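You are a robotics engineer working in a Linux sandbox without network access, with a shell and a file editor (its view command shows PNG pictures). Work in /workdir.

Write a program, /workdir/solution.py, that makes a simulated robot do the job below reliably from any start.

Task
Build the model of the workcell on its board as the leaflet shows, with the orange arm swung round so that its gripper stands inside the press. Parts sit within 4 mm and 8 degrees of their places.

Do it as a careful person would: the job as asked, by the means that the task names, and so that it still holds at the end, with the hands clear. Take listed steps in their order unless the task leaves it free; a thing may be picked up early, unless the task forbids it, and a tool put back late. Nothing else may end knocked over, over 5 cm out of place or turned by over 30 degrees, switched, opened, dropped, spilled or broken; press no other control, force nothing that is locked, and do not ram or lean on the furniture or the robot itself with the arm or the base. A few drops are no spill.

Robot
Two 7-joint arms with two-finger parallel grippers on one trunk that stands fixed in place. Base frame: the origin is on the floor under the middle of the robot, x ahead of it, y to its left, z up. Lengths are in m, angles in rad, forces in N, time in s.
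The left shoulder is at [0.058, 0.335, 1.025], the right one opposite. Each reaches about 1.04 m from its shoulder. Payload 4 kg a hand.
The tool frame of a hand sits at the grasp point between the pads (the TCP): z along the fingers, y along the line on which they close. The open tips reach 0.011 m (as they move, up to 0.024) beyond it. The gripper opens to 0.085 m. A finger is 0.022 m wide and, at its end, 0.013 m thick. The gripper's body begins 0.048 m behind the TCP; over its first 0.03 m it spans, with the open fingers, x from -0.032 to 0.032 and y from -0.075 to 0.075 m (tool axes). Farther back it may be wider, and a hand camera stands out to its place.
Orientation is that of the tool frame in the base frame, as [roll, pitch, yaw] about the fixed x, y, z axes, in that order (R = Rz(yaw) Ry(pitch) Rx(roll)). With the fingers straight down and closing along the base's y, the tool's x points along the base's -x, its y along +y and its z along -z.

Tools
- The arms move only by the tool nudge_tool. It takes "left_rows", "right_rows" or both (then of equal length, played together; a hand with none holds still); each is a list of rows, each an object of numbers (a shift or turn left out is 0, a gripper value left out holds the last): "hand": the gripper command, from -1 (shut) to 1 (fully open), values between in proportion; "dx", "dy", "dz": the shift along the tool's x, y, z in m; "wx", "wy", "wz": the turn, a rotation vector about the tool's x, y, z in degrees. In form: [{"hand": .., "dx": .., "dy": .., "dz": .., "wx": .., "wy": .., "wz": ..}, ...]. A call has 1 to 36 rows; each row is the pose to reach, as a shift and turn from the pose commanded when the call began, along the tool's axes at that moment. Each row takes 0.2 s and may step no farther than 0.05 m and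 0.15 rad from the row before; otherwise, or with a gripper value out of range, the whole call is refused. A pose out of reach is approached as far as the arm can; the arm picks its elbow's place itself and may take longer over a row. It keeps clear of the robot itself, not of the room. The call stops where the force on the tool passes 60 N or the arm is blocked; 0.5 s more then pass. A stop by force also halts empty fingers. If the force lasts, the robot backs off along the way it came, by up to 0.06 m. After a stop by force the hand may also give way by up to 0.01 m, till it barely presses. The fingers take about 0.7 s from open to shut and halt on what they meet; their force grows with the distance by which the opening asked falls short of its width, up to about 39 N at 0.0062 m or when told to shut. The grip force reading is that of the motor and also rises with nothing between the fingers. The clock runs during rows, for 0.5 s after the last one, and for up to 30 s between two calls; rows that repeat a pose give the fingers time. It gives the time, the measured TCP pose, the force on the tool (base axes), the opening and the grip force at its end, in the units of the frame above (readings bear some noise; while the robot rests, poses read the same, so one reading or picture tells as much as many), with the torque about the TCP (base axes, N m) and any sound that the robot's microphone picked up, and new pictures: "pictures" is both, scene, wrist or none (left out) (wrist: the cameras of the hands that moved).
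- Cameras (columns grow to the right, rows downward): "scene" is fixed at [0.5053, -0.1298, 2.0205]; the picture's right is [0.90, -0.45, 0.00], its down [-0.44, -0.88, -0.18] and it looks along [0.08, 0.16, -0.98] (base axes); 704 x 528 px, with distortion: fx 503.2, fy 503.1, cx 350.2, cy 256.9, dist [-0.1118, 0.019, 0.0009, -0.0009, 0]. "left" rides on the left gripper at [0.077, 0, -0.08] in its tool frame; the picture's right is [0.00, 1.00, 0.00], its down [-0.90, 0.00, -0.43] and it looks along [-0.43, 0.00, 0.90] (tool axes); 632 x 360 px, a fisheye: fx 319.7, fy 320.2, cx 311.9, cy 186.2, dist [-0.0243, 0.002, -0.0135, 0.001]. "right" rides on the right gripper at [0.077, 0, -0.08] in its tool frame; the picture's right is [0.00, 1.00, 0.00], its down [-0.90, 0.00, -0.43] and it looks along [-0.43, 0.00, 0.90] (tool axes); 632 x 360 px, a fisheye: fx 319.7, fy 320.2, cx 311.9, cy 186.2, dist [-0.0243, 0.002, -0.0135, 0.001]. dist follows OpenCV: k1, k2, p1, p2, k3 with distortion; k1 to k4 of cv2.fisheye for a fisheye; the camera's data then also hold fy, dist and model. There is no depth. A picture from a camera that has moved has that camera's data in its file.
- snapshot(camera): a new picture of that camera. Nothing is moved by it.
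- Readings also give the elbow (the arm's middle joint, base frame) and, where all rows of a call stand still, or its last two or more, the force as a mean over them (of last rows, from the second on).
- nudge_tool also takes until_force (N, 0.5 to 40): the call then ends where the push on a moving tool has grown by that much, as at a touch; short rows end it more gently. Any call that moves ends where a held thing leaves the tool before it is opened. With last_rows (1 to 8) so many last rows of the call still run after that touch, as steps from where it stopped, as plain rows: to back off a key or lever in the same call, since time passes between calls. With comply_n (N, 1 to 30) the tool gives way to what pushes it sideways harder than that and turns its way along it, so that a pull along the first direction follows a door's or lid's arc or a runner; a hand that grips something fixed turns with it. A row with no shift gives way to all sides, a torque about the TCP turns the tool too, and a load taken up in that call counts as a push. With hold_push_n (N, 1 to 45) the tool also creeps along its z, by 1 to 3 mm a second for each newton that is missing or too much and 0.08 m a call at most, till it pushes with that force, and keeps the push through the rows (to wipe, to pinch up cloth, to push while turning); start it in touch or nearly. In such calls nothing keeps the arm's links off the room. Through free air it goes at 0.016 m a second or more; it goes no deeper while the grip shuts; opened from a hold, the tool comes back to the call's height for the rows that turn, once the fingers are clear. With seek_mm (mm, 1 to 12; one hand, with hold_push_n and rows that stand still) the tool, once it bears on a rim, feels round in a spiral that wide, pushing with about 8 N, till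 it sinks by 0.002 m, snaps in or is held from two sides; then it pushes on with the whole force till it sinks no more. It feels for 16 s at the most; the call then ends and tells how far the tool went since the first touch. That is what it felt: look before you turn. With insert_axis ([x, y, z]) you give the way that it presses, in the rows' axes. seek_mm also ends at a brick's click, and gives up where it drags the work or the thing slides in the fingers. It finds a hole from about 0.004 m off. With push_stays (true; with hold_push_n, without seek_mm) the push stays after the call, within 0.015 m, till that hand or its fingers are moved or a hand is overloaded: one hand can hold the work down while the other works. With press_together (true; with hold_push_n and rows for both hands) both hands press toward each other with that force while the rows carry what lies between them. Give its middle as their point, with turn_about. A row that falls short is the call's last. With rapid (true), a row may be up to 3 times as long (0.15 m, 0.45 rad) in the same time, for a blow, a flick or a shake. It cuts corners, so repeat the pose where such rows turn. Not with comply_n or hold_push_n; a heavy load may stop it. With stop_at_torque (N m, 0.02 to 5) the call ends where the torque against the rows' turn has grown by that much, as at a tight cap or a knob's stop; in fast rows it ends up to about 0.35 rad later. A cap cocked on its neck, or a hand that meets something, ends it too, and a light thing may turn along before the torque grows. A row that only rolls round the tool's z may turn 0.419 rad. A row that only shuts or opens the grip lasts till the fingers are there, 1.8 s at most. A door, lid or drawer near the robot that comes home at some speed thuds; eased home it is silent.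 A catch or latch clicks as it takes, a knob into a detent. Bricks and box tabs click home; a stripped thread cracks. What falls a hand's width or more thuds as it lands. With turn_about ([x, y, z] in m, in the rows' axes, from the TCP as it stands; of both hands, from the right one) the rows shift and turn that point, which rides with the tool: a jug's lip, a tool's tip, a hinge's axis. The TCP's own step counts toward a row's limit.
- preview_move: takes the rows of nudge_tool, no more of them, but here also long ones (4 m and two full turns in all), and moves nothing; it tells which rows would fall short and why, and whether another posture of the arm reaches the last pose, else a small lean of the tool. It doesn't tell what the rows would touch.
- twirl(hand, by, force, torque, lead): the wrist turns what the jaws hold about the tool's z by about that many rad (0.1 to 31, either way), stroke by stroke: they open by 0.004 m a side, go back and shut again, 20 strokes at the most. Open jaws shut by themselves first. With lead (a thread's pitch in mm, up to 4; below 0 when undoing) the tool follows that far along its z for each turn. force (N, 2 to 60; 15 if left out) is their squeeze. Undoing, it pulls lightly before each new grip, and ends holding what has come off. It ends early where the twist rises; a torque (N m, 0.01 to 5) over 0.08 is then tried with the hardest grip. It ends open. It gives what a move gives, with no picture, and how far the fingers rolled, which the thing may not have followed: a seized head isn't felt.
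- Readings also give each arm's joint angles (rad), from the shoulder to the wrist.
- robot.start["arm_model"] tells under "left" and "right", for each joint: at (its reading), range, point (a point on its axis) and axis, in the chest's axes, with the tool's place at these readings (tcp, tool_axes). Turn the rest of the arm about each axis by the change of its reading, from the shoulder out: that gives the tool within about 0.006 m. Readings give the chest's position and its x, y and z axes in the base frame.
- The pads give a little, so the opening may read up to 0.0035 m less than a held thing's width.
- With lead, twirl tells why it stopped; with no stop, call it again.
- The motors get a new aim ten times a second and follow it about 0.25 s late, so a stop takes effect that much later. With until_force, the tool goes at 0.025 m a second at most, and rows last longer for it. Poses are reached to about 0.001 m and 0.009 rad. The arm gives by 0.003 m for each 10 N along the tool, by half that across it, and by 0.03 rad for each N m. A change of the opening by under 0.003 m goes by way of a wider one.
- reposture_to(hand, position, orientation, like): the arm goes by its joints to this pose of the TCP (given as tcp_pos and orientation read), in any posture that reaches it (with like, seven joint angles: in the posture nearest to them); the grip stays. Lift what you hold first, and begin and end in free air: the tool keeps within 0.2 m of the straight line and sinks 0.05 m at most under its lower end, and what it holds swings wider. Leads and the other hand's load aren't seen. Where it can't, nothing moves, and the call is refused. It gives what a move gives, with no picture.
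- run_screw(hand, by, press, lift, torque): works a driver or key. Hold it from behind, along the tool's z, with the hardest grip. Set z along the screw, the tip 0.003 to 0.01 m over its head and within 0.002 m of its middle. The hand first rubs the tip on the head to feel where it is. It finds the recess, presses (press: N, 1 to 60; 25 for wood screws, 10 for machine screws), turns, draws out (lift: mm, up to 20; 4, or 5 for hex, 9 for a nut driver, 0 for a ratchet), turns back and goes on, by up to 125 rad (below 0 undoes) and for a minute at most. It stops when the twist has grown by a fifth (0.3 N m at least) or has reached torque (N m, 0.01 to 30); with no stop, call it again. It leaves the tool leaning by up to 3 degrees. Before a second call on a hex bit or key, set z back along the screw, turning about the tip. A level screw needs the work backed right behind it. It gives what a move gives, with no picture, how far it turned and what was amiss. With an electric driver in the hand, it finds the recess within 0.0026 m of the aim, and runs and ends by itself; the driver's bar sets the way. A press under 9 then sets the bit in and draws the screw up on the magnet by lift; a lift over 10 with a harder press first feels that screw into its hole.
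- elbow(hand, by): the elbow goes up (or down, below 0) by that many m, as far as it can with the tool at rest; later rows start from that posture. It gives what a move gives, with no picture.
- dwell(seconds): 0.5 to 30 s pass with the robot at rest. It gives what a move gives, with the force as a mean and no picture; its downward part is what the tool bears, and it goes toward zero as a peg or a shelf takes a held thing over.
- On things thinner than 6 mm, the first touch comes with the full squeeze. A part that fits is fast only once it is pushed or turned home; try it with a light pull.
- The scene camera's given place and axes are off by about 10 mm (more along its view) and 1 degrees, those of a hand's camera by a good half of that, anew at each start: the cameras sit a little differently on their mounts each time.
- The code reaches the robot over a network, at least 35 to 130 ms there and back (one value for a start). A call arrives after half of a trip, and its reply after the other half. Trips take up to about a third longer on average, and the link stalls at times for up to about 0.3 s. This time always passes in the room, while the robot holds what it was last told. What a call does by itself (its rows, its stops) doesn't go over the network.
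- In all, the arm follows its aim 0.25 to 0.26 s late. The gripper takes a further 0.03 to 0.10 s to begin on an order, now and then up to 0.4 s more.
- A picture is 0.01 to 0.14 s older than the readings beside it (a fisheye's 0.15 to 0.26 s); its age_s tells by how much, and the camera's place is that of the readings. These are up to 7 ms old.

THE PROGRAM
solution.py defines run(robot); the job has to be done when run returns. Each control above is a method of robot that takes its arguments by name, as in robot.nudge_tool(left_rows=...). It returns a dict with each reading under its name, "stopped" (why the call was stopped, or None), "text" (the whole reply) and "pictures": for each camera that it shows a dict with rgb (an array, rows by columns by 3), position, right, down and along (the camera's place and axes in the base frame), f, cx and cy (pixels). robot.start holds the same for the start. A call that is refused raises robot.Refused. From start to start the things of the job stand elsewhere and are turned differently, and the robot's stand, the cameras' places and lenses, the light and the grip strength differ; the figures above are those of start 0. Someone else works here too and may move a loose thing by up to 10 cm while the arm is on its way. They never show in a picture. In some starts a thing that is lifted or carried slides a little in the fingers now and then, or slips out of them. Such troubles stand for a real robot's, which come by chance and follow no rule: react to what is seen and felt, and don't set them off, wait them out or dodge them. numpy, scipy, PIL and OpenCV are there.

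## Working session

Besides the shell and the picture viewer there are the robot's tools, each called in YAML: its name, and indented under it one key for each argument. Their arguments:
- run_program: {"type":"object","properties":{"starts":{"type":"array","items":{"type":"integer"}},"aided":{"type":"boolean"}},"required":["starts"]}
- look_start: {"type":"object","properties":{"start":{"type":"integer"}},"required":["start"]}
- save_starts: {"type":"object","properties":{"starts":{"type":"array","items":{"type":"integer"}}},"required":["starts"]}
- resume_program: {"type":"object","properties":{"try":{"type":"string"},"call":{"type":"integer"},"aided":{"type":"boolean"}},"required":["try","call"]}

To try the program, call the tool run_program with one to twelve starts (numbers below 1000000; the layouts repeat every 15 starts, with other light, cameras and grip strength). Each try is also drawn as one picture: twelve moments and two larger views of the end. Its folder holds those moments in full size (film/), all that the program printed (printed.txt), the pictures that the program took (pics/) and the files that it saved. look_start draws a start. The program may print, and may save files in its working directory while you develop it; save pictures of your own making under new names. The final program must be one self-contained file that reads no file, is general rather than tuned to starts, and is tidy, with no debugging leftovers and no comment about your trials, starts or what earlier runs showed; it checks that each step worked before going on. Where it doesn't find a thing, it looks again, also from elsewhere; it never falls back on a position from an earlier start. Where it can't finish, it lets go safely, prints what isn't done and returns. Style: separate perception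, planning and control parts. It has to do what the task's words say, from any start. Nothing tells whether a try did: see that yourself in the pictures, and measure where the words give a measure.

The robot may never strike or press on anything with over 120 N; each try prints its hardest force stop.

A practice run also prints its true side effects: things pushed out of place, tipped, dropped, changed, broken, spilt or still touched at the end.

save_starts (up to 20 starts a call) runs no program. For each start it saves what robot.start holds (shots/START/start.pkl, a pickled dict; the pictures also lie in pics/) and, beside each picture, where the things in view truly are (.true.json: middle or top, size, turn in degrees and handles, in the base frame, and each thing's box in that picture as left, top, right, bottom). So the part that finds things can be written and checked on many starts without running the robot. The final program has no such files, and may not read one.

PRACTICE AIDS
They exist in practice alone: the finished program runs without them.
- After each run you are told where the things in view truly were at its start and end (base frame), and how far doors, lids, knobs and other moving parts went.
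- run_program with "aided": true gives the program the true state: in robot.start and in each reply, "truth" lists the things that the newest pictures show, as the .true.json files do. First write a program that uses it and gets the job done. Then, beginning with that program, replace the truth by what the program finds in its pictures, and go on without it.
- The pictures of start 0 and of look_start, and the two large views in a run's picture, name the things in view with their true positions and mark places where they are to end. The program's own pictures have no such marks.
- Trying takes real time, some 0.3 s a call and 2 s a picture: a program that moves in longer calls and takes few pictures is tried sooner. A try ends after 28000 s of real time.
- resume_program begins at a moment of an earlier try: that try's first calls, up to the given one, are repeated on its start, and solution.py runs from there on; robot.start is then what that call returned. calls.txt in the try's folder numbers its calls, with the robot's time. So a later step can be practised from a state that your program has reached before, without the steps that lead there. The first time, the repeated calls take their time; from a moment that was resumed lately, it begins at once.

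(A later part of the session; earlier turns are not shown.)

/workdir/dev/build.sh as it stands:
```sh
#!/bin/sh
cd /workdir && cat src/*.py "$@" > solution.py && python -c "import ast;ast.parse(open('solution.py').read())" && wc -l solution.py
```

```bash
cd /workdir && sed -n 1,290p src/40_control.py
```

```text
# ======================================================================================
# Control
# ======================================================================================

class Trouble(Exception):
    """A step did not work out."""


class Arm:
    """One arm with its hand and camera."""

    def __init__(self, robot, side):
        self.robot, self.side, self.sign = robot, side, 1 if side == "left" else -1
        self._read(robot.start)
        picture = robot.start["pictures"][side]
        axes = Rotation.from_matrix(np.transpose([picture["right"], picture["down"], picture["along"]]))
        self.mount = inverse(self.tool) @ frame(picture["position"], rotation=axes.as_matrix())
        self.rest, self.parked, self.wood = frame((0.42, self.sign * 0.45, 1.1), rotation=attitude(0)), False, None

    def _read(self, reply):
        rotation = Rotation.from_euler("xyz", reply[f"{self.side}_orientation"]).as_matrix()
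        self.tool = frame(reply[f"{self.side}_tcp_pos"], rotation=rotation)
        self.gap, self.stopped = reply[f"{self.side}_finger_gap"], reply["stopped"]
        self.joints = reply[f"{self.side}_joint angles"]
        roll = -self.sign * np.degrees(self.joints[6])
        self.heading = roll + wrap(heading_and_swing(self.tool)[0] - roll)

    def _play(self, start, poses, gap=None, **options):
        rows = []
        for pose in poses:
            local = inverse(start) @ pose
            values = np.r_[local[:3, 3], np.degrees(turn_of(local))].tolist()
            rows.append(dict(zip(("dx", "dy", "dz", "wx", "wy", "wz"), values)))
            if gap is not None:
                rows[-1]["hand"] = float(np.clip(2 * gap / WIDEST - 1, -1, 1))
        self.parked = False
        try:
            self._read(self.robot.nudge_tool(**{f"{self.side}_rows": rows}, **options))
        except self.robot.Refused as refusal:
            raise Trouble(str(refusal)) from refusal

    def move(self, path, pace=0.04, gap=None, **options):
        """Goes through some tool poses at a pace in metres a row. False if the robot stopped on the way."""
        path = [self.tool, *path]
        steps = [step_between(a, b) for a, b in zip(path, path[1:])]
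        effort = np.cumsum([0] + [max(np.linalg.norm(step[:3]), np.linalg.norm(step[3:]) / 3.3, 1e-9) for step in steps])
        poses = []
        for mark in np.interp(np.linspace(0, effort[-1], int(effort[-1] / pace) + 2), effort, np.arange(len(path))):
            index = min(int(mark), len(steps) - 1)
            poses.append(moved(path[index], steps[index] * (mark - index), path[index][:3, 3]))
        for first in range(0, len(poses) - 1, 22):
            self._play(poses[first], poses[first + 1:first + 23], gap, **options)
            if self.stopped:
                return False
        return True

    def _untwist(self):
        """If the wrist has flipped over, rises into free air and takes up the usual posture again."""
        if abs(self.joints[4]) < 2.3 and self.joints[5] > 0:
            return
        self.move([within_reach(self.side, shifted(self.tool, UP * max(1.03 - self.tool[2, 3], 0)))], 0.025)
        usual = [*self.robot.start[f"{self.side}_joint angles"][:6], 0.0]
        angles = Rotation.from_matrix(self.rest[:3, :3]).as_euler("xyz").tolist()
        with contextlib.suppress(self.robot.Refused):
            self._read(self.robot.reposture_to(
                hand=self.side, position=self.rest[:3, 3].tolist(), orientation=angles, like=usual))

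    def travel(self, scene, end, points, pace=0.04, gap=None):
        """Goes to a tool pose over the things on the bench."""
        for _ in range(2):
            self._untwist()
            for leg in route(scene, self.side, self.tool, self.heading, end, points):
                if not self.move(leg[1:], pace, gap):
                    raise Trouble(self.stopped)
            miss = step_between(self.tool, end)
            if np.linalg.norm(miss[:3]) < 8 * MM and np.linalg.norm(miss[3:]) < 0.045:
                return
        raise Trouble("the arm fell short")

    def set_gap(self, gap):
        self._play(self.tool, [self.tool], gap)

    def pushing(self, force):
        """The options of a move that keeps up a push straight down."""
        return dict(hold_push_n=force, insert_axis=(-self.tool[2, :3]).tolist())

    def press(self, force, **options):
        """Pushes straight down while the tool stands still."""
        self._play(self.tool, [self.tool] * 6, **self.pushing(force), **options)

    def look(self):
        self._read(self.robot.dwell(seconds=0.5))
        picture = self.robot.snapshot(camera=self.side)["pictures"][self.side]
        return View(picture, self.tool, self.gap, self.tool @ self.mount, self.wood)

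    def park(self, scene):
        if not self.parked:
            self.travel(scene, self.rest, hand_points(WIDEST))
            self.parked = True


class Builder:
    """Surveys the bench, then fits the parts one after the other and checks each."""

    ATTEMPTS = 20

    def __init__(self, robot):
        self.arms = {side: Arm(robot, side) for side in SIDES}
        self.scene, self.load, self.last_seen, self.dropped = None, None, {}, False

    def _other(self, side):
        return self.arms[SIDES[1 - SIDES.index(side)]]

    def _use(self, side):
        """One arm works at a time; the other waits aside."""
        self._other(side).park(self.scene)
        return self.arms[side]

    def _view(self, side, target, distance, heading=0, lean=25):
        arm = self._use(side)
        pose = lookout(self.scene, side, arm.mount, np.asarray(target), distance, heading, lean)
        arm.travel(self.scene, pose, hand_points(WIDEST), gap=WIDEST)
        return arm.look()

    # ---- finding things

    def _first_sight(self):
        """Looks along the bench till the board shows."""
        middle = BENCH.mean(0)
        for side, x, y in (("left", -0.08, 0.1), ("left", 0, 0.35), ("right", -0.08, -0.1), ("right", 0, -0.35)):
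            view = self._view(side, middle + [x, y, 0], 0.35)
            fit = find_board(view)
            if fit:
                return side, view, fit
        raise Trouble("the board was not found")

    def _sweep(self, side, centre):
        """Views of one arm's half of the bench, from above."""
        sign = self.arms[side].sign
        return [self._view(side, centre + [x, sign * y, 0], 0.32) for x, y in ((-0.1, 0.29), (0.02, 0.42), (0.18, 0.3))]

    def survey(self):
        """Finds the board, calibrates both cameras on it and finds the parts."""
        side, view, first = self._first_sight()
        centre, taken = first.pose[:3, 3], [(side, view)]
        for side in sorted(SIDES, key=lambda other: other != side):
            sign = self.arms[side].sign
            views = [self._view(side, centre + [0, sign * 0.08, 0], 0.35)] if side != taken[0][0] else []
            views += self._sweep(side, centre)
            views.append(self._view(side, centre + [0, sign * 0.05, 0], 0.3, -sign * 80, 55))
            views.append(self._view(side, centre + [0, sign * 0.07, 0], 0.26, sign * 80, -10))
            taken += [(side, view) for view in views]
        sightings = [(side, view, fit) for side, view in taken if (fit := find_board(view, first.pose))]
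        board, mounts = calibrate(sightings, {side: arm.mount for side, arm in self.arms.items()})
        for side, arm in self.arms.items():
            views = [view for taker, view in taken if taker == side]
            arm.mount, arm.wood = mounts[side], wood_colour(views, board)
            for view in views:
                view.pose, view.wood = view.tool @ arm.mount, arm.wood
        self.scene = Scene(board)
        self.scene.find_all([view for _, view in taken])

    def _check_board(self, side):
        """Finds the board anew if it does not show where it was."""
        if not self.scene.steady(self._view(side, self.scene.poses["board"][:3, 3], 0.35)):
            self.scene.note_board(self._first_sight()[2].pose)

    def _lose(self, name, place=None):
        pose = self.scene.poses.pop(name, None)
        self.scene.fitted.discard(name)
        self.last_seen[name] = apply(pose, shape_of(name).middle) if place is None else place

    def _views_around(self, centre):
        """Steadied views of a point on the board from four sides."""
        views = []
        for side in sorted(SIDES, key=lambda side: self.arms[side].parked):
            sign = self.arms[side].sign
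            views += [self._view(side, centre + [0, sign * 0.06, 0], 0.3, -sign * heading, lean)
                      for heading, lean in ((80, 55), (0, 25))]
        for view in views:
            self.scene.steady(view)
        return views

    def _views_aslant(self, place):
        """Steadied close views of a point from above and from two sides, as far as an arm can take them."""
        side, views = "left" if place[1] > 0 else "right", []
        for choices in (((-55, 55), (-80, 55), (100, -5)), ((0, 25),), ((55, 55), (80, 55), (-100, -5))):
            for heading, lean in choices:
                if strain(side, lookout(self.scene, side, self.arms[side].mount, place, 0.24, heading, lean)) < 3.5:
                    views.append(self._view(side, place, 0.24, heading, lean))
                    self.scene.steady(views[-1])
                    break
        return views

    def _reliefs(self, name):
        """Ever wider looks for a part: around where it was last seen, then all over the bench."""
        centre, views = self.scene.poses["board"][:3, 3], []
        if name in self.last_seen:
            near = np.r_[self.last_seen[name][:2], self.scene.table]
            for x, y in ((-0.06, -0.05), (0.05, 0.05), (0.08, -0.08), (-0.08, 0.08)):
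                views.append(self._view("left" if near[1] > 0 else "right", near + [x, y, 0], 0.32))
                self.scene.steady(views[-1])
                if len(views) % 2 == 0:
                    yield Relief(views, near[:2] - 0.16, near[:2] + 0.16, 0.12), FALLEN if views[2:] else [LYING]
        for side in SIDES:
            views += self._sweep(side, centre)
            views += [self._view(side, centre + [x, self.arms[side].sign * 0.08, 0], 0.32) for x in (-0.07, 0.12)]
        yield Relief(views, *BENCH[:, :2], 0.12, 3 * MM), FALLEN

    def _confirm(self, name, views):
        """Makes sure by more views, from aslant, of a part that has been sighted, and of the way it lies."""
        place = apply(self.scene.poses[name], shape_of(name).middle)
        views = self._views_aslant(place) + best_views(views, shape_of(name), self.scene.poses[name], (), 4)
        return self.scene.find(name, Relief(views, place[:2] - 0.025, place[:2] + 0.025, 0.12), FALLEN)

    def _search(self, name):
        """Looks for a missing part, first in its goal if it was near that."""
        scene, askew = self.scene, None
        if name in self.last_seen and scene.at_goal(name, self.last_seen[name]):
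            views = self._views_around(scene.goal(name)[:3, 3])
            if scene.check(name, views):
                return
            askew = scene.poses.get(name)
            if askew is not None and self._confirm(name, views):
                return
        for relief, ways in self._reliefs(name):
            if scene.find(name, relief, ways) and self._confirm(name, relief.views):
                return
        if askew is None:
            raise Trouble(f"the {name} was not found")
        scene.poses[name] = askew

    def _watch(self, view, load=()):
        """Takes note of loose parts that are no longer where they were."""
        gone = self.scene.gone(view, load)
        for name in gone:
            self._lose(name)
        return gone

    def inspect(self):
        """Looks at the model from all sides. Parts that are out of place count as loose again."""
        scene, self.dropped = self.scene, False
        views = self._views_around(scene.poses["board"][:3, 3] + 0.05 * UP)
        for name in scene.unsettled(views):
            if not (scene.at_goal(name, scene.poses[name][:3, 3]) and scene.check(name, views)):
                print(f"{name}: it is out of place")
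                scene.fitted.discard(name)

    # ---- one carry

    def _take(self, arm, transfer):
        scene, name, grip, shape = self.scene, transfer.name, transfer.grip, shape_of(transfer.name)
        for _ in range(3):
            pose = scene.poses[name]
            back = backed_off(transfer.aligned(pose) @ grip.pose, shape, pose)
            arm.travel(scene, within_reach(arm.side, back), hand_points(round(transfer.opening, 3)), gap=transfer.opening)
            view = arm.look()
            if gone := self._watch(view):
                raise Trouble(f"not where it was: {', '.join(gone)}")
            fit = scene.refit(name, [view], slack([3, 3, 0.5], [0.2, 0.2, 3]), (10, 6, 4, 2, 2))
            if fit.support < 0.45:
                self._lose(name)
                raise Trouble("it does not show where it was")
            scene.poses[name] = scene.settled(name, fit.pose)
            if np.linalg.norm(apply(fit.pose, grip.spot) - apply(pose, grip.spot)) < 5 * MM:
                break
        pose = transfer.aligned(scene.poses[name])
        tool = pose @ grip.pose
        back = shifted(tool, way_back(tool) * (arm.tool - tool)[2, 3] / way_back(tool)[2])
        try:
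            self._close_in(arm, transfer, within_reach(arm.side, back), tool)
        except Trouble:
            self._lose(name)
            raise
        del scene.poses[name]
        self._hold(arm, transfer, pose, slack([2, 2, 0.7], [0.2, 0.2, 1.5]))

    def _close_in(self, arm, transfer, back, tool):
        """Goes in to a part and shuts the hand. Comes out again if that does not hold it."""
        if not arm.move([back, tool], 0.02, until_force=7):
            arm.move([back], 0.02)
            raise Trouble("the fingers met something")
        if transfer.grip.grope:
            arm.move([shifted(tool, -transfer.grip.grope * UP)], 0.001, until_force=2)
        arm.set_gap(0)
        if abs(arm.gap - transfer.grip.width) > min(5 * MM, 0.6 * transfer.grip.width):
            arm.set_gap(transfer.opening)
            arm.move([back], 0.02)
```

```bash
cd /workdir && sed -n 291,580p src/40_control.py; cat dev/trace.py; cat dev/y2.py
```

```text
            raise Trouble("the grip missed")

    def _hold(self, arm, transfer, pose, stiffness):
        """Sees how a part has come to lie between the pads, from its pose before they shut."""
        view, closing = arm.look(), arm.tool[:3, 1]
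        centred = shifted(pose, closing * ((arm.tool[:3, 3] - apply(pose, transfer.grip.spot)) @ closing))
        self.load = Load(transfer.name, view, centred, transfer.twist, stiffness, self.scene.things())
        self.scene.held = transfer.name

    def _hand_over(self, giver, transfer):
        """Holds the load up and lets the other hand take it."""
        taker, onward, shape = self._other(giver.side), transfer.onward, self.load.shape
        self._carry(giver, transfer.goal)
        view = giver.look()
        if not (self.load.unmoved(view) or self.load.follow(view)) or giver.gap < transfer.grip.width / 2:
            raise Trouble("it is not in the hand as it was")
        pose = self.load.seen_from(view.pose)
        taker.travel(self.scene, drawn_back(pose @ onward.grip.pose, 0.11), hand_points(WIDEST), gap=onward.opening)
        for distance in (0.07, 0.045):
            taker.move([drawn_back(pose @ onward.grip.pose, distance)], 0.02)
            pose = locate(taker.look(), shape, pose, giver.tool, [(hand_shape(round(giver.gap, 3)), giver.tool)])
        tool = pose @ onward.grip.pose
        self._close_in(taker, onward, drawn_back(tool, 0.045), tool)
        giver.set_gap(release_gap(transfer.grip))
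        giver.move([drawn_back(giver.tool, 0.08)], 0.015)
        self._hold(taker, onward, pose, slack([2, 1, 2], [1, 1.5, 1], taker.tool[:3, :3]))

    def _held(self, arm):
        """The load's pose in the tool frame."""
        return self.load.seen_from(arm.mount)

    def _carry(self, arm, pose):
        held = self._held(arm)
        points = np.vstack([hand_points(round(arm.gap, 3)), apply(held, self.load.shape.face_points)])
        self._use(arm.side).travel(self.scene, within_reach(arm.side, pose @ inverse(held)), points, 0.025)

    def _witness(self, arm, transfer):
        """A hand sees a fence only edge-on. Brings the other to look on, and gives that arm."""
        other = self._other(arm.side)
        target = transfer.goal[:3, 3] + [-0.2, other.sign * 0.02, 0.03]
        pose = lookout(self.scene, other.side, other.mount, target, 0.26, -other.sign * 75, 35)
        other.travel(self.scene, pose, hand_points(WIDEST), gap=WIDEST)
        return other

    def _behold(self, arm, witness):
        """Steadied views of a hand and its witness, and the shapes and poses of that hand and its load."""
        views = [each.look() for each in (arm, witness) if each]
        load = [(self.load.shape, self.load.seen_from(views[0].pose))] if self.load else []
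        for view in views:
            self.scene.steady(view, load)
        hand = views[0].pose @ inverse(arm.mount)
        return views, [(hand_shape(round(arm.gap, 3)), hand)] * bool(witness)

    def _glance(self, arm):
        """A view from a little higher up."""
        tool = arm.tool
        arm.move([within_reach(arm.side, shifted(tool, 0.04 * UP))], 0.02)
        view = arm.look()
        arm.move([tool], 0.02)
        return view

    def _measure(self, arm, transfer, witness):
        """The load's pose and its goal, as the newest pictures show them."""
        scene, name, load = self.scene, transfer.name, self.load
        views, _ = self._behold(arm, witness)
        if kind_of(name) == "fence":
            found = not witness or load.follow_from_aside(*views, scene.things())
        elif not (found := load.unmoved(views[0])):
            higher = self._glance(arm)
            views, _ = self._behold(arm, witness)
            found = load.follow(views[0], higher)
        if not found or arm.gap < transfer.grip.width / 2:
            raise Trouble("it is not in the hand as it was")
        pose, base = load.seen_from(views[0].pose), JOINTS[name].base
        if not transfer.final:
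            return pose, transfer.goal
        if base != "board":
            loose = base == "forearm"
            stiffness = slack([1.5, 1.5, 0.5], [0.2, 0.2, 1.5]) if loose else slack([0.5, 0.5, 0.3], [0.1, 0.1, 1])
            fit = scene.refit(base, views, stiffness, (5, 3, 2, 2), [(load.shape, pose)])
            if fit.support > 0.5:
                scene.poses[base] = fit.pose
        return pose, scene.nearest_goal(name, pose)

    def _line_up(self, arm, transfer, witness, height, turn=0.0, tolerance=1.3 * MM):
        """Brings the load to a height above its goal. Gives the tool pose that would seat it."""
        for look in range(5):
            pose, goal = self._measure(arm, transfer, witness)
            step = step_between(pose, turned(goal, turn, goal[:3, 3]))
            if np.linalg.norm(step[3:5]) < np.radians(0.6):
                step[3:5] = 0
            seated = moved(arm.tool, step, pose[:3, 3])
            errors = np.linalg.norm(step[:2]) + self.load.shape.radius * np.linalg.norm(step[3:]) / 2
            if look == 4 or (errors < tolerance and abs(step[2] + height) < 3 * MM):
                break
            above = shifted(seated, UP * max(-step[2], height + 3 * MM))
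            if not arm.move([above, shifted(seated, UP * height)], 0.003):
                raise Trouble(arm.stopped)
        return seated

    def _push_in(self, arm, seated, depth, seek):
        """Lowers the load and presses on it; on a rim it may feel for the way in. True if it went in."""
        arm.move([shifted(seated, UP * (depth + 1.5 * MM)), shifted(seated, -2 * MM * UP)], 0.002, until_force=4)
        for options in [{}] + [{"seek_mm": 3}] * seek:
            if arm.gap > 1.5 * MM:
                arm.press(5, **options)
                if arm.tool[2, 3] - seated[2, 3] < depth / 2:
                    return True
        return False

    def _slip_on(self, arm, seated, depth):
        """Lowers the gripper onto its peg and jiggles it home. True if it went on.

        Under a push the peg yields down and forward, so the socket starts ahead of it, and a miss is seen, not felt."""
        def follow(*way):
            inward = -self.scene.outward()
            path = [shifted(seated, (inward * ahead + UP * height) * MM) for ahead, height in way]
            return arm.move(path, 0.0013, until_force=4)

        follow((2.2, depth / MM + 1), (2.2, 4), (0.8, 2))
        if not self.load.shows_peg(arm.look()):
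            return False
        for _ in range(2):
            if follow((2.5, -2), (-1.5, -3.5), (2, -3.5), (0, -3)):
                break
        return True

    def _insert(self, arm, transfer, witness):
        """Puts the load into its place; where it catches, lifts it and lines it up anew."""
        name, depth = transfer.name, JOINTS[transfer.name].depth * MM
        for number, twist in enumerate(np.degrees(np.array([0, 0, 1, -1, 2, -2]) * 0.7 * MM / self.load.shape.radius)):
            seated = self._line_up(arm, transfer, witness, depth + 3 * MM, twist)
            if name == "gripper":
                entered = self._slip_on(arm, seated, depth)
            else:
                entered = self._push_in(arm, seated, depth, seek=number > 0)
            if arm.gap < transfer.grip.width / 2:
                raise Trouble("it has left the hand")
            if entered:
                return
            if not arm.move([shifted(arm.tool, UP * (seated[2, 3] + depth + 8 * MM - arm.tool[2, 3]))], 0.005):
                raise Trouble(arm.stopped)
        raise Trouble("it does not go in")

    def _swing(self, arm):
        """With the gripper on its peg and still in hand, swings the orange arm to the middle of the press."""
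        aside = np.cross(UP, self.scene.outward())
        miss = (self.scene.poses["press"] - self.scene.goal("gripper"))[:3, 3] @ aside
        if abs(miss) > MM:
            arm.move([shifted(arm.tool, aside * miss)], 0.002, until_force=5)

    def _release(self, arm, grip, pose):
        arm.set_gap(release_gap(grip))
        name, self.load, self.scene.held = self.load.name, None, None
        self.scene.poses[name] = pose
        arm.move([within_reach(arm.side, backed_off(arm.tool, shape_of(name), pose))], 0.015)

    def _set_down(self, arm, grip, floor):
        """Lowers the load till it touches something or its underside is just below a height, and lets go."""
        lowest = apply(arm.tool @ self._held(arm), self.load.shape.corners)[:, 2].min()
        arm.move([shifted(arm.tool, UP * (floor - 4 * MM - lowest))], 0.004, until_force=3)
        self._release(arm, grip, self.scene.settled(self.load.name, arm.tool @ self._held(arm)))

    def _put(self, arm, transfer):
        scene, name = self.scene, transfer.name
        hover = shifted(transfer.goal, UP * (14 + JOINTS[name].depth * transfer.final) * MM)
        edge_on = kind_of(name) == "fence" and transfer.final
        # A fence comes down in front of its row: till the other hand has seen it, it might catch its neighbour.
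        self._carry(arm, shifted(hover, -0.025 * edge_on * scene.poses["board"][:3, 1]))
        witness = self._witness(arm, transfer) if edge_on else None
        if not transfer.final:
            self._line_up(arm, transfer, witness, 12 * MM, tolerance=5 * MM)
            self._set_down(arm, transfer.grip, apply(transfer.goal, self.load.shape.corners)[:, 2].min())
            return
        self._insert(arm, transfer, witness)
        if name == "gripper":
            self._swing(arm)
        self._release(arm, transfer.grip, scene.nearest_goal(name, transfer.goal))
        if name == "gripper":
            views = self._views_around(transfer.goal[:3, 3])
            seated = scene.check("forearm", views) and scene.check(name, views)
        else:
            seated = scene.check(name, *self._behold(arm, witness))
        if not seated:
            self._lose(name, transfer.goal[:3, 3])
            raise Trouble("it does not show in its place")

    def _recover(self, arm, transfer):
        """After a trouble: a part that is still held is put down. It has to be found anew, like one that slipped."""
        name = transfer.name
        if arm.gap > 1.5 * MM:
            try:
                self._carry(arm, shifted(Planner(self.scene, name).put_back(transfer), 25 * MM * UP))
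            except Trouble as trouble:
                print(f"{name}: {trouble}")
        if arm.gap > 1.5 * MM:
            self._set_down(arm, transfer.grip, self.scene.table)
            self._lose(name)
            self._check_board(arm.side)
        else:
            self.load = self.scene.held = None
            self._lose(name, arm.tool[:3, 3])
            self.dropped = True
            arm.move([within_reach(arm.side, shifted(arm.tool, way_back(arm.tool) * 0.04))], 0.015)

    def _drag(self, name):
        """Pulls a part that cannot be gripped out into the open, under the fingertips."""
        drag = Planner(self.scene, name).drag()
        if drag is None:
            self._lose(name)
            raise Trouble("no way to grip it was found")
        arm = self._use(drag.side)
        above = within_reach(arm.side, shifted(drag.tool, way_back(drag.tool) * 0.03))
        arm.travel(self.scene, above, hand_points(drag.gap), gap=drag.gap)
        arm.move([shifted(drag.tool, 5 * MM * UP), shifted(drag.tool, -8 * MM * UP)], 0.005, until_force=3)
        place = apply(self.scene.poses[name], shape_of(name).middle) - arm.tool[:3, 3]
        arm.move([shifted(arm.tool, shift) for shift in drag.shifts], 0.01, **arm.pushing(5))
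        self._lose(name, place + arm.tool[:3, 3])
        arm.move([within_reach(arm.side, shifted(arm.tool, way_back(arm.tool) * 0.04))], 0.015)

    def _step(self, name, barred):
        """Finds what is missing, or else carries a part once."""
        scene = self.scene
        scene.catch_up()
        if missing := [other for other in JOINTS if other not in scene.poses]:
            return self._search(missing[0])
        if self.dropped and scene.fitted:
            return self.inspect()
        transfer = Planner(scene, name, barred).transfer() or clearance(scene, name)
        if transfer is None:
            return self._drag(name)
        arm = self._use(transfer.side)
        try:
            self._take(arm, transfer)
            if transfer.onward:
                self._hand_over(arm, transfer)
                arm, transfer = self._other(arm.side), transfer.onward
            self._put(arm, transfer)
        except Trouble:
            barred += [transfer] * (transfer.name == name)
            if self.load:
                self._recover(arm, transfer)
            raise

    def build(self):
        """Works through the leaflet's steps till a last look finds all parts in place, or one part fails for good."""
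        self.survey()
        tries, barred = collections.Counter(), collections.defaultdict(list)
        while True:
            if not self.undone():
                self.inspect()
            if not self.undone():
                return
            name = self.undone()[0]
            tries[name] += 1
            if tries[name] > self.ATTEMPTS:
                raise Trouble(f"the {name} could not be fitted")
            try:
                self._step(name, barred[name])
            except Trouble as trouble:
                print(f"{name}: {trouble}")

    def undone(self):
        return [name for name in JOINTS if not self.scene or name not in self.scene.fitted]

    def finish(self):
        """Takes both hands out of the way."""
        for arm in self.arms.values():
            with contextlib.suppress(Trouble):
                arm.park(self.scene)


def run(robot):
    builder = Builder(robot)
    try:
        builder.build()
    except Trouble as trouble:
        print(f"Stopped: {trouble}")
    builder.finish()
    print(f"Not fitted: {', '.join(builder.undone())}" if builder.undone() else "The model is built.")


import pickle as _pk, time as _tm, traceback as _tb
np.set_printoptions(suppress=True,precision=2,linewidth=220)
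_T={'t':0,'n':0,'pic':0,'views':[],'j':[]}; _log=open('trace.txt','w'); _print=print
def _say(*a): _print(f"[{_T['n']:3d} {_T['t']:5.1f}]",*a,file=_log,flush=True)
def print(*a): _print(*a); _say('**',*a)
def _wrap(cls,name,after):
    old=getattr(cls,name)
    def new(self,*a,**k):
        r=old(self,*a,**k); after(self,r,*a,**k); return r
    setattr(cls,name,new)
class _Rob:
    def __init__(s,r): s.r=r; s.start=r.start; s.Refused=r.Refused
    def __getattr__(s,n):
        def f(**k):
            r=getattr(s.r,n)(**k); _T['n']+=1; _T['t']=r.get('t',_T['t']); _T['truth']=r.get('truth') or _T.get('truth')
            side='left' if 'left_rows' in k else 'right'
            extra=[l for l in r['text'].split('\n') if l and not l.startswith(('left_','right_','chest','t:','truth')) and not l.startswith('done') and 'joints allow' not in l]
            if n=='nudge_tool' and (r['stopped'] or 'hold_push_n' in k or 'until_force' in k or any(w in ' '.join(extra) for w in ('reach','short','sound','click','thud'))):
                _say('  call',{a:b for a,b in k.items() if 'rows' not in a and 'axis' not in a},np.array(r[side+'_tcp_pos'])*1e3,'F',r[side+'_force'],'M',r[side+'_torque'],'gap',r[side+'_finger_gap'],' | '.join(extra).replace('the force on the tool changed by as much as was asked; the commanded pose now lies on the row\'s line, as far along as the tool got','touch').replace('; the commanded pose is now the measured one','')[:250])
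            if n=='reposture_to': print('reposture',k['hand'])
            if n=='nudge_tool': _T['j'].append((_T['n'],side,*r[side+'_joint angles'],*r[side+'_tcp_pos'],*r[side+'_orientation']))
            return r
        return f
import weakref as _wr
def _keep(v):
    box=[v.pose]; _boxes[v]=box; return box
_boxes=_wr.WeakKeyDictionary()
def _setattr(s,k,v):
    object.__setattr__(s,k,v)
    if k=='pose' and s in _boxes: _boxes[s][0]=v
View.__setattr__=_setattr
def _d(a,b): s=step_between(a,b); return np.r_[s[:3]*1e3,np.degrees(s[3:])]
def _look(s,v): _T['views'].append(dict(n=_T['n'],side=s.side,rgb=cv2.imencode('.jpg',v.rgb[...,::-1],[cv2.IMWRITE_JPEG_QUALITY,98,cv2.IMWRITE_JPEG_SAMPLING_FACTOR,cv2.IMWRITE_JPEG_SAMPLING_FACTOR_444])[1],f=v.focal,c=v.centre,bend=v.bend,tool=v.tool,gap=v.gap,view=_keep(v),truth=_T.get('truth'),poses=dict(_B.scene.poses) if _B.scene else None,load=(_B.load.name,_B.load.place) if _B.load else None))
_wrap(Arm,'look',_look)
_fp=fit_pose
def fit_pose(views,shape,pose,*a,**k):
    f=_fp(views,shape,pose,*a,**k); import sys; who=sys._getframe(1).f_code.co_name; who2=sys._getframe(2).f_code.co_name
    if (who=='check' and len(a[-1])==4) or (who=='follow_from_aside' and len(a[-1])==3) or who=='unsettled' or (who=='refit' and who2!='gone'): _say('  fit',who,who2,[n for n in SHAPES if SHAPES[n] is shape][0],f'{f.support:.2f}/{f.count}',_d(pose,f.pose))
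    return f
_wrap(Load,'__init__',lambda s,r,name,view,exp,tw,st,o:_say('load',name,f'{_fp([view],s.shape,s.seen_from(view.pose),slack(.05,.05),o,(2,)).support:.2f} gap {view.gap*1e3:.1f}',_d(exp,s.seen_from(view.pose)),'in tool',(inverse(view.tool)@s.seen_from(view.pose))[:3,3]*1e3))
_N={'model press':'press','model press crown':'crown','model cabinet':'cabinet','model vat':'vat','model conveyor':'conveyor','model fence':'fence','model pedestal':'pedestal','orange model arm':'arm','orange model forearm':'forearm','model gripper':'gripper'}
def _err(name,P):
    m=apply(P,shape_of(name).middle); c=[t for t in _T.get('truth') or () if _N.get(t['name'])==kind_of(name)]
    if not c: return ''
    t=min(c,key=lambda t:np.linalg.norm(m-t['centre'])); return f"ERR {(m-t['centre'])*1e3} tilt {tilt_of(P):.1f}/{t['tilt']}"
_wrap(Builder,'_measure',lambda s,r,arm,t,w:_say(' measure',_d(r[1],r[0]),_err(t.name,r[0])))
_fo=Load.follow
def _follow(s,v,*m):
    a=s.seen_from(v.pose); r=_fo(s,v,*m); d=_d(a,s.seen_from(v.pose)); _say(' follow',len(m))
    if not r or np.abs(d).max()>1e-6: print(s.name,'SLID' if r else 'no marks',d)
    return r
Load.follow=_follow
_ck=Scene.check
def _check(s,n,views,*a):
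    r=_ck(s,n,views,*a); _say('check',n,r,len(views),*((_d(s.nearest_goal(n,s.poses[n]),s.poses[n]),_err(n,s.poses[n])) if n in s.poses else ())); return r
Scene.check=_check
_wrap(Builder,'_line_up',lambda s,r,*a,**k:_say(' seated tool',r[:3,3]*1e3))
_wrap(Builder,'survey',lambda s,r:_say('survey',{n:(p[:3,3]*1e3).round(1).tolist()+[round(float(yaw_of(p)),1)] for n,p in s.scene.poses.items()}))
_wrap(Scene,'find',lambda s,r,n,rel,fallen=False:fallen and _say('find',n,r,len(rel.views),f'cpu {_tm.process_time():.0f}',*((s.poses[n][:3,3]*1e3,s.poses[n][:3,2],yaw_of(s.poses[n]),_err(n,s.poses[n])) if r else ())))
def _desc(t,P):
    a=t.aligned(P)@t.grip.pose; b=t.goal@t.grip.pose; d=lambda T:np.linalg.norm(T[:3,3]-HAND*T[:3,2]-SHOULDERS[t.side])*1e3; ln=lambda T:np.degrees(np.arccos(min(1,-T[2,2])))*np.sign(T[2,0])
    return f"{t.side} c0 w{t.grip.width*1e3:.0f} s{t.grip.spot*1e3} tw{t.twist} lean{ln(a):.0f}>{ln(b):.0f} h{heading_and_swing(a)[0]:.0f}>{heading_and_swing(b)[0]:.0f} r{d(a):.0f}>{d(b):.0f} final {t.final}"+(' => '+_desc(t.onward,t.goal) if t.onward else '')
def _plan(s,t):
    if t is None: return _say('plan none')
    _say('PLAN',s.name,_desc(t,s.scene.poses[s.name]).replace('c0',f'c{s.cost:.1f}',1))
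_loc=locate
def locate(view,shape,pose,*a):
    r=_loc(view,shape,pose,*a); _say(' locate',_d(pose,r),_err(_B.load.name,r)); return r
_wrap(Planner,'drag',lambda s,d:_say('PLAN drag',s.name,d and (round(s.cost,1),d.side,d.tool[:3,3]*1e3,round(np.degrees(np.arccos(-d.tool[2,2]))),d.shifts[-1]*1e3,len(d.shifts)))); _wrap(Planner,'transfer',_plan); _wrap(Planner,'aside',lambda s,t,p:_plan(s,t))
def _home(s,r,v):
    try: F,G=_tp('forearm'),_tp('gripper'); _say(' shows_peg',r,'true rel',(inverse(F@frame((-.093,0,.0042)))@G)[:3,3]*1e3,round(tilt_of(F)))
    except Exception: _say(' shows_peg',r)
_wrap(Load,'shows_peg',_home)
def _tp(name):
    t=[t for t in _T['truth'] if _N.get(t['name'])==name][0]
    return frame(t['centre'],t['yaw'],spin([0,-np.radians(t['tilt']),0]))@frame(-SHAPES[name].middle)
_st=Scene.steady
def _steady(s,v,*a):
    b=s.board_seen; p=v.pose; r=_st(s,v,*a)
    if v.pose is p: _say('  not steadied')
    if s.board_seen is not b: _say('** board moved',_d(b,s.board_seen))
    return r
Scene.steady=_steady
_bi=Builder.__init__
def _init(s,r):
    global _B; _B=s; _bi(s,r)
Builder.__init__=_init
_run=run
def run(robot):
    try: _run(_Rob(robot))
    except Exception: print(_tb.format_exc()[-900:])
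    finally:
        for d in _T['views']: d['pose']=d.pop('view')[0]
        _pk.dump(dict(views=_T['views'],joints=_T['j'],mounts={k:a.mount for k,a in _B.arms.items()}),open('log.pkl','wb')); _print('cpu',round(_tm.process_time()),'MB',__import__('resource').getrusage(0).ru_maxrss//1024)
from b1 import *
print({k:len(SHAPES[k].rests) for k in PERIODS if k!='leaflet'})
for run in sys.argv[1:]:
    D=load(run); ds=[d for d in D['views'] if not d['poses']]; ref=[d for d in D['views'] if d['poses']][0]['poses']
    s=Scene(ref['board']); t=time.time(); miss=s.find_all([view(d) for d in ds])
    print(run,miss,f'{time.time()-t:.0f}s',[(n,np.linalg.norm(s.poses[n]-ref[n]).round(3)) for n in s.poses if n in ref and np.linalg.norm(s.poses[n]-ref[n])>0.03])
```

```bash
cd /workdir && cp -r src src_bak027 && dev/build.sh && cd dev && cat b1.py | head -20 && ls ../runs/*/log.pkl | tail -40 | tr '\n' ' ' && time PYTHONPATH=. python y2.py 027_start64 027_start66 027_start69 026_start60
```

```text
2180 solution.py
from r import *
def scene_of(d):
    s=Scene(d['poses']['board']); s.poses=dict(d['poses']); return s
def steadied(run):
    D=load(run); M=D['mounts']
    for d in D['views']:
        if not d['poses']: continue
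        v=view(d); raw=d['tool']@M[d['side']]
        if np.abs(raw-d['pose']).max()<1e-9 and not d['load']: continue
        v.pose=raw; s=scene_of(d); ld=[]
        if d['load'] and d['gap']<0.07: ld=[(shape_of(d['load'][0]),raw@d['load'][1])]
        yield d,v,s,ld
B=SHAPES['board']
def A(v,b,o): return fit_pose([v],B,b,slack(1.5,.2),o,(6,4,2,2))
def C(v,b,o):
    f=fit_pose([v],B,b,slack([4,4,1],[.1,.1,1]),o,(14,9,6))
    return fit_pose([v],B,f.pose,slack(1.5,.2),o,(4,2,2))
def S(v,b,o,R=0.03):
    st=stencils('board')[0]; rel=Relief([v],b[:2,3]-R,b[:2,3]+R,st.radius,3*MM)
    _,p=next(rel.search(st,[b[2,3]],yaw_of(b)+np.arange(-3,4)))
../runs/006_start2/log.pkl ../runs/007_start2/log.pkl ../runs/008_start2/log.pkl ../runs/009_start0/log.pkl ../runs/009_start1/log.pkl ../runs/009_start3/log.pkl ../runs/010_start4/log.pkl ../runs/010_start5/log.pkl ../runs/010_start6/log.pkl ../runs/010_start7/log.pkl ../runs/010_start8/log.pkl ../runs/010_start9/log.pkl ../runs/012_start11/log.pkl ../runs/013_start9/log.pkl ../runs/018_start19/log.pkl ../runs/018_start2/log.pkl ../runs/018_start33/log.pkl ../runs/018_start35/log.pkl ../runs/022_start48/log.pkl ../runs/022_start50/log.pkl ../runs/026_start56/log.pkl ../runs/026_start57/log.pkl ../runs/026_start60/log.pkl ../runs/026_start61/log.pkl ../runs/026_start62/log.pkl ../runs/026_start63/log.pkl ../runs/027_start64/log.pkl ../runs/027_start65/log.pkl ../runs/027_start66/log.pkl ../runs/027_start67/log.pkl ../runs/027_start68/log.pkl ../runs/027_start69/log.pkl ../runs/027_start70/log.pkl Traceback (most recent call last):
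  File "/workdir/dev/y2.py", line 1, in <module>
    from b1 import *
  File "/workdir/dev/b1.py", line 1, in <module>
    from r import *
  File "/workdir/dev/r.py", line 1, in <module>
    from lib import *
  File "/workdir/dev/lib.py", line 3, in <module>
    for _f in sorted(glob.glob('/workdir/src/*.py')): exec(compile(open(_f).read(),_f,'exec'))
                                                      ~~~~^^^^^^^^^^^^^^^^^^^^^^^^^^^^^^^^^^^^
  File "/workdir/src/00_head.py", line 14, in <module>
    import cv2
ModuleNotFoundError: No module named 'cv2'

real	0m0.152s
user	0m0.116s
sys	0m0.032s
```

```bash
cd /workdir && awk 'length>120 {print FILENAME":"FNR": "length}' src/*.py; python -m pyflakes solution.py 2>&1 | head; cat dev/ed.py; cat dev/tr.sh
```

```text
src/10_shapes.py:168: 122
src/20_see.py:82: 122
src/28_scene.py:156: 125
src/28_scene.py:199: 126
src/28_scene.py:255: 123
src/30_plan.py:231: 124
src/30_plan.py:262: 121
src/30_plan.py:335: 121
src/30_plan.py:420: 126
src/30_plan.py:511: 124
src/40_control.py:48: 121
src/40_control.py:258: 122
python3.13: No module named pyflakes
def sub(p,a,b,n=1):
    p='/workdir/'+p; s=open(p).read(); assert s.count(a)>=1,(p,a); open(p,'w').write(s.replace(a,b,n))
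def between(p,a,b,new):
    p='/workdir/'+p; s=open(p).read(); i=s.index(a); j=s.index(b,i) if b else len(s); open(p,'w').write(s[:i]+new+s[j:])
#!/bin/sh
grep 'MESSED\|\*\*\|PLAN\|plan none\|find ' /workdir/runs/$1*/trace.txt | sed -e 's/PLAN //; s/ final / /g; s/ r[0-9]*>[0-9]*//g; s/\(\.[0-9]\)[0-9]\{5,\}/\1/; s/; the commanded.*//; s/ cpu [0-9]*//; s/np.float64//g; s/array//g; s/  */ /g; s/^\[ *\([0-9]*\) *[0-9.]*\]/\1/' | cut -c1-165
```

```bash
cd /workdir/dev && echo $PYTHONPATH; time python y2.py 027_start64 027_start66 027_start69 026_start60 018_start19 022_start50
```

```text
{'conveyor': 6, 'vat': 5, 'press': 6, 'fence': 3, 'pedestal': 9, 'arm': 5, 'forearm': 4, 'gripper': 4, 'crown': 6, 'cabinet': 6}
027_start64 [] 50s []
027_start66 [] 60s []
027_start69 [] 68s []
026_start60 [] 62s [('leaflet', np.float64(0.031))]
018_start19 [] 69s []
022_start50 [] 51s []
real	6m5.722s
user	6m5.975s
sys	0m12.677s
```

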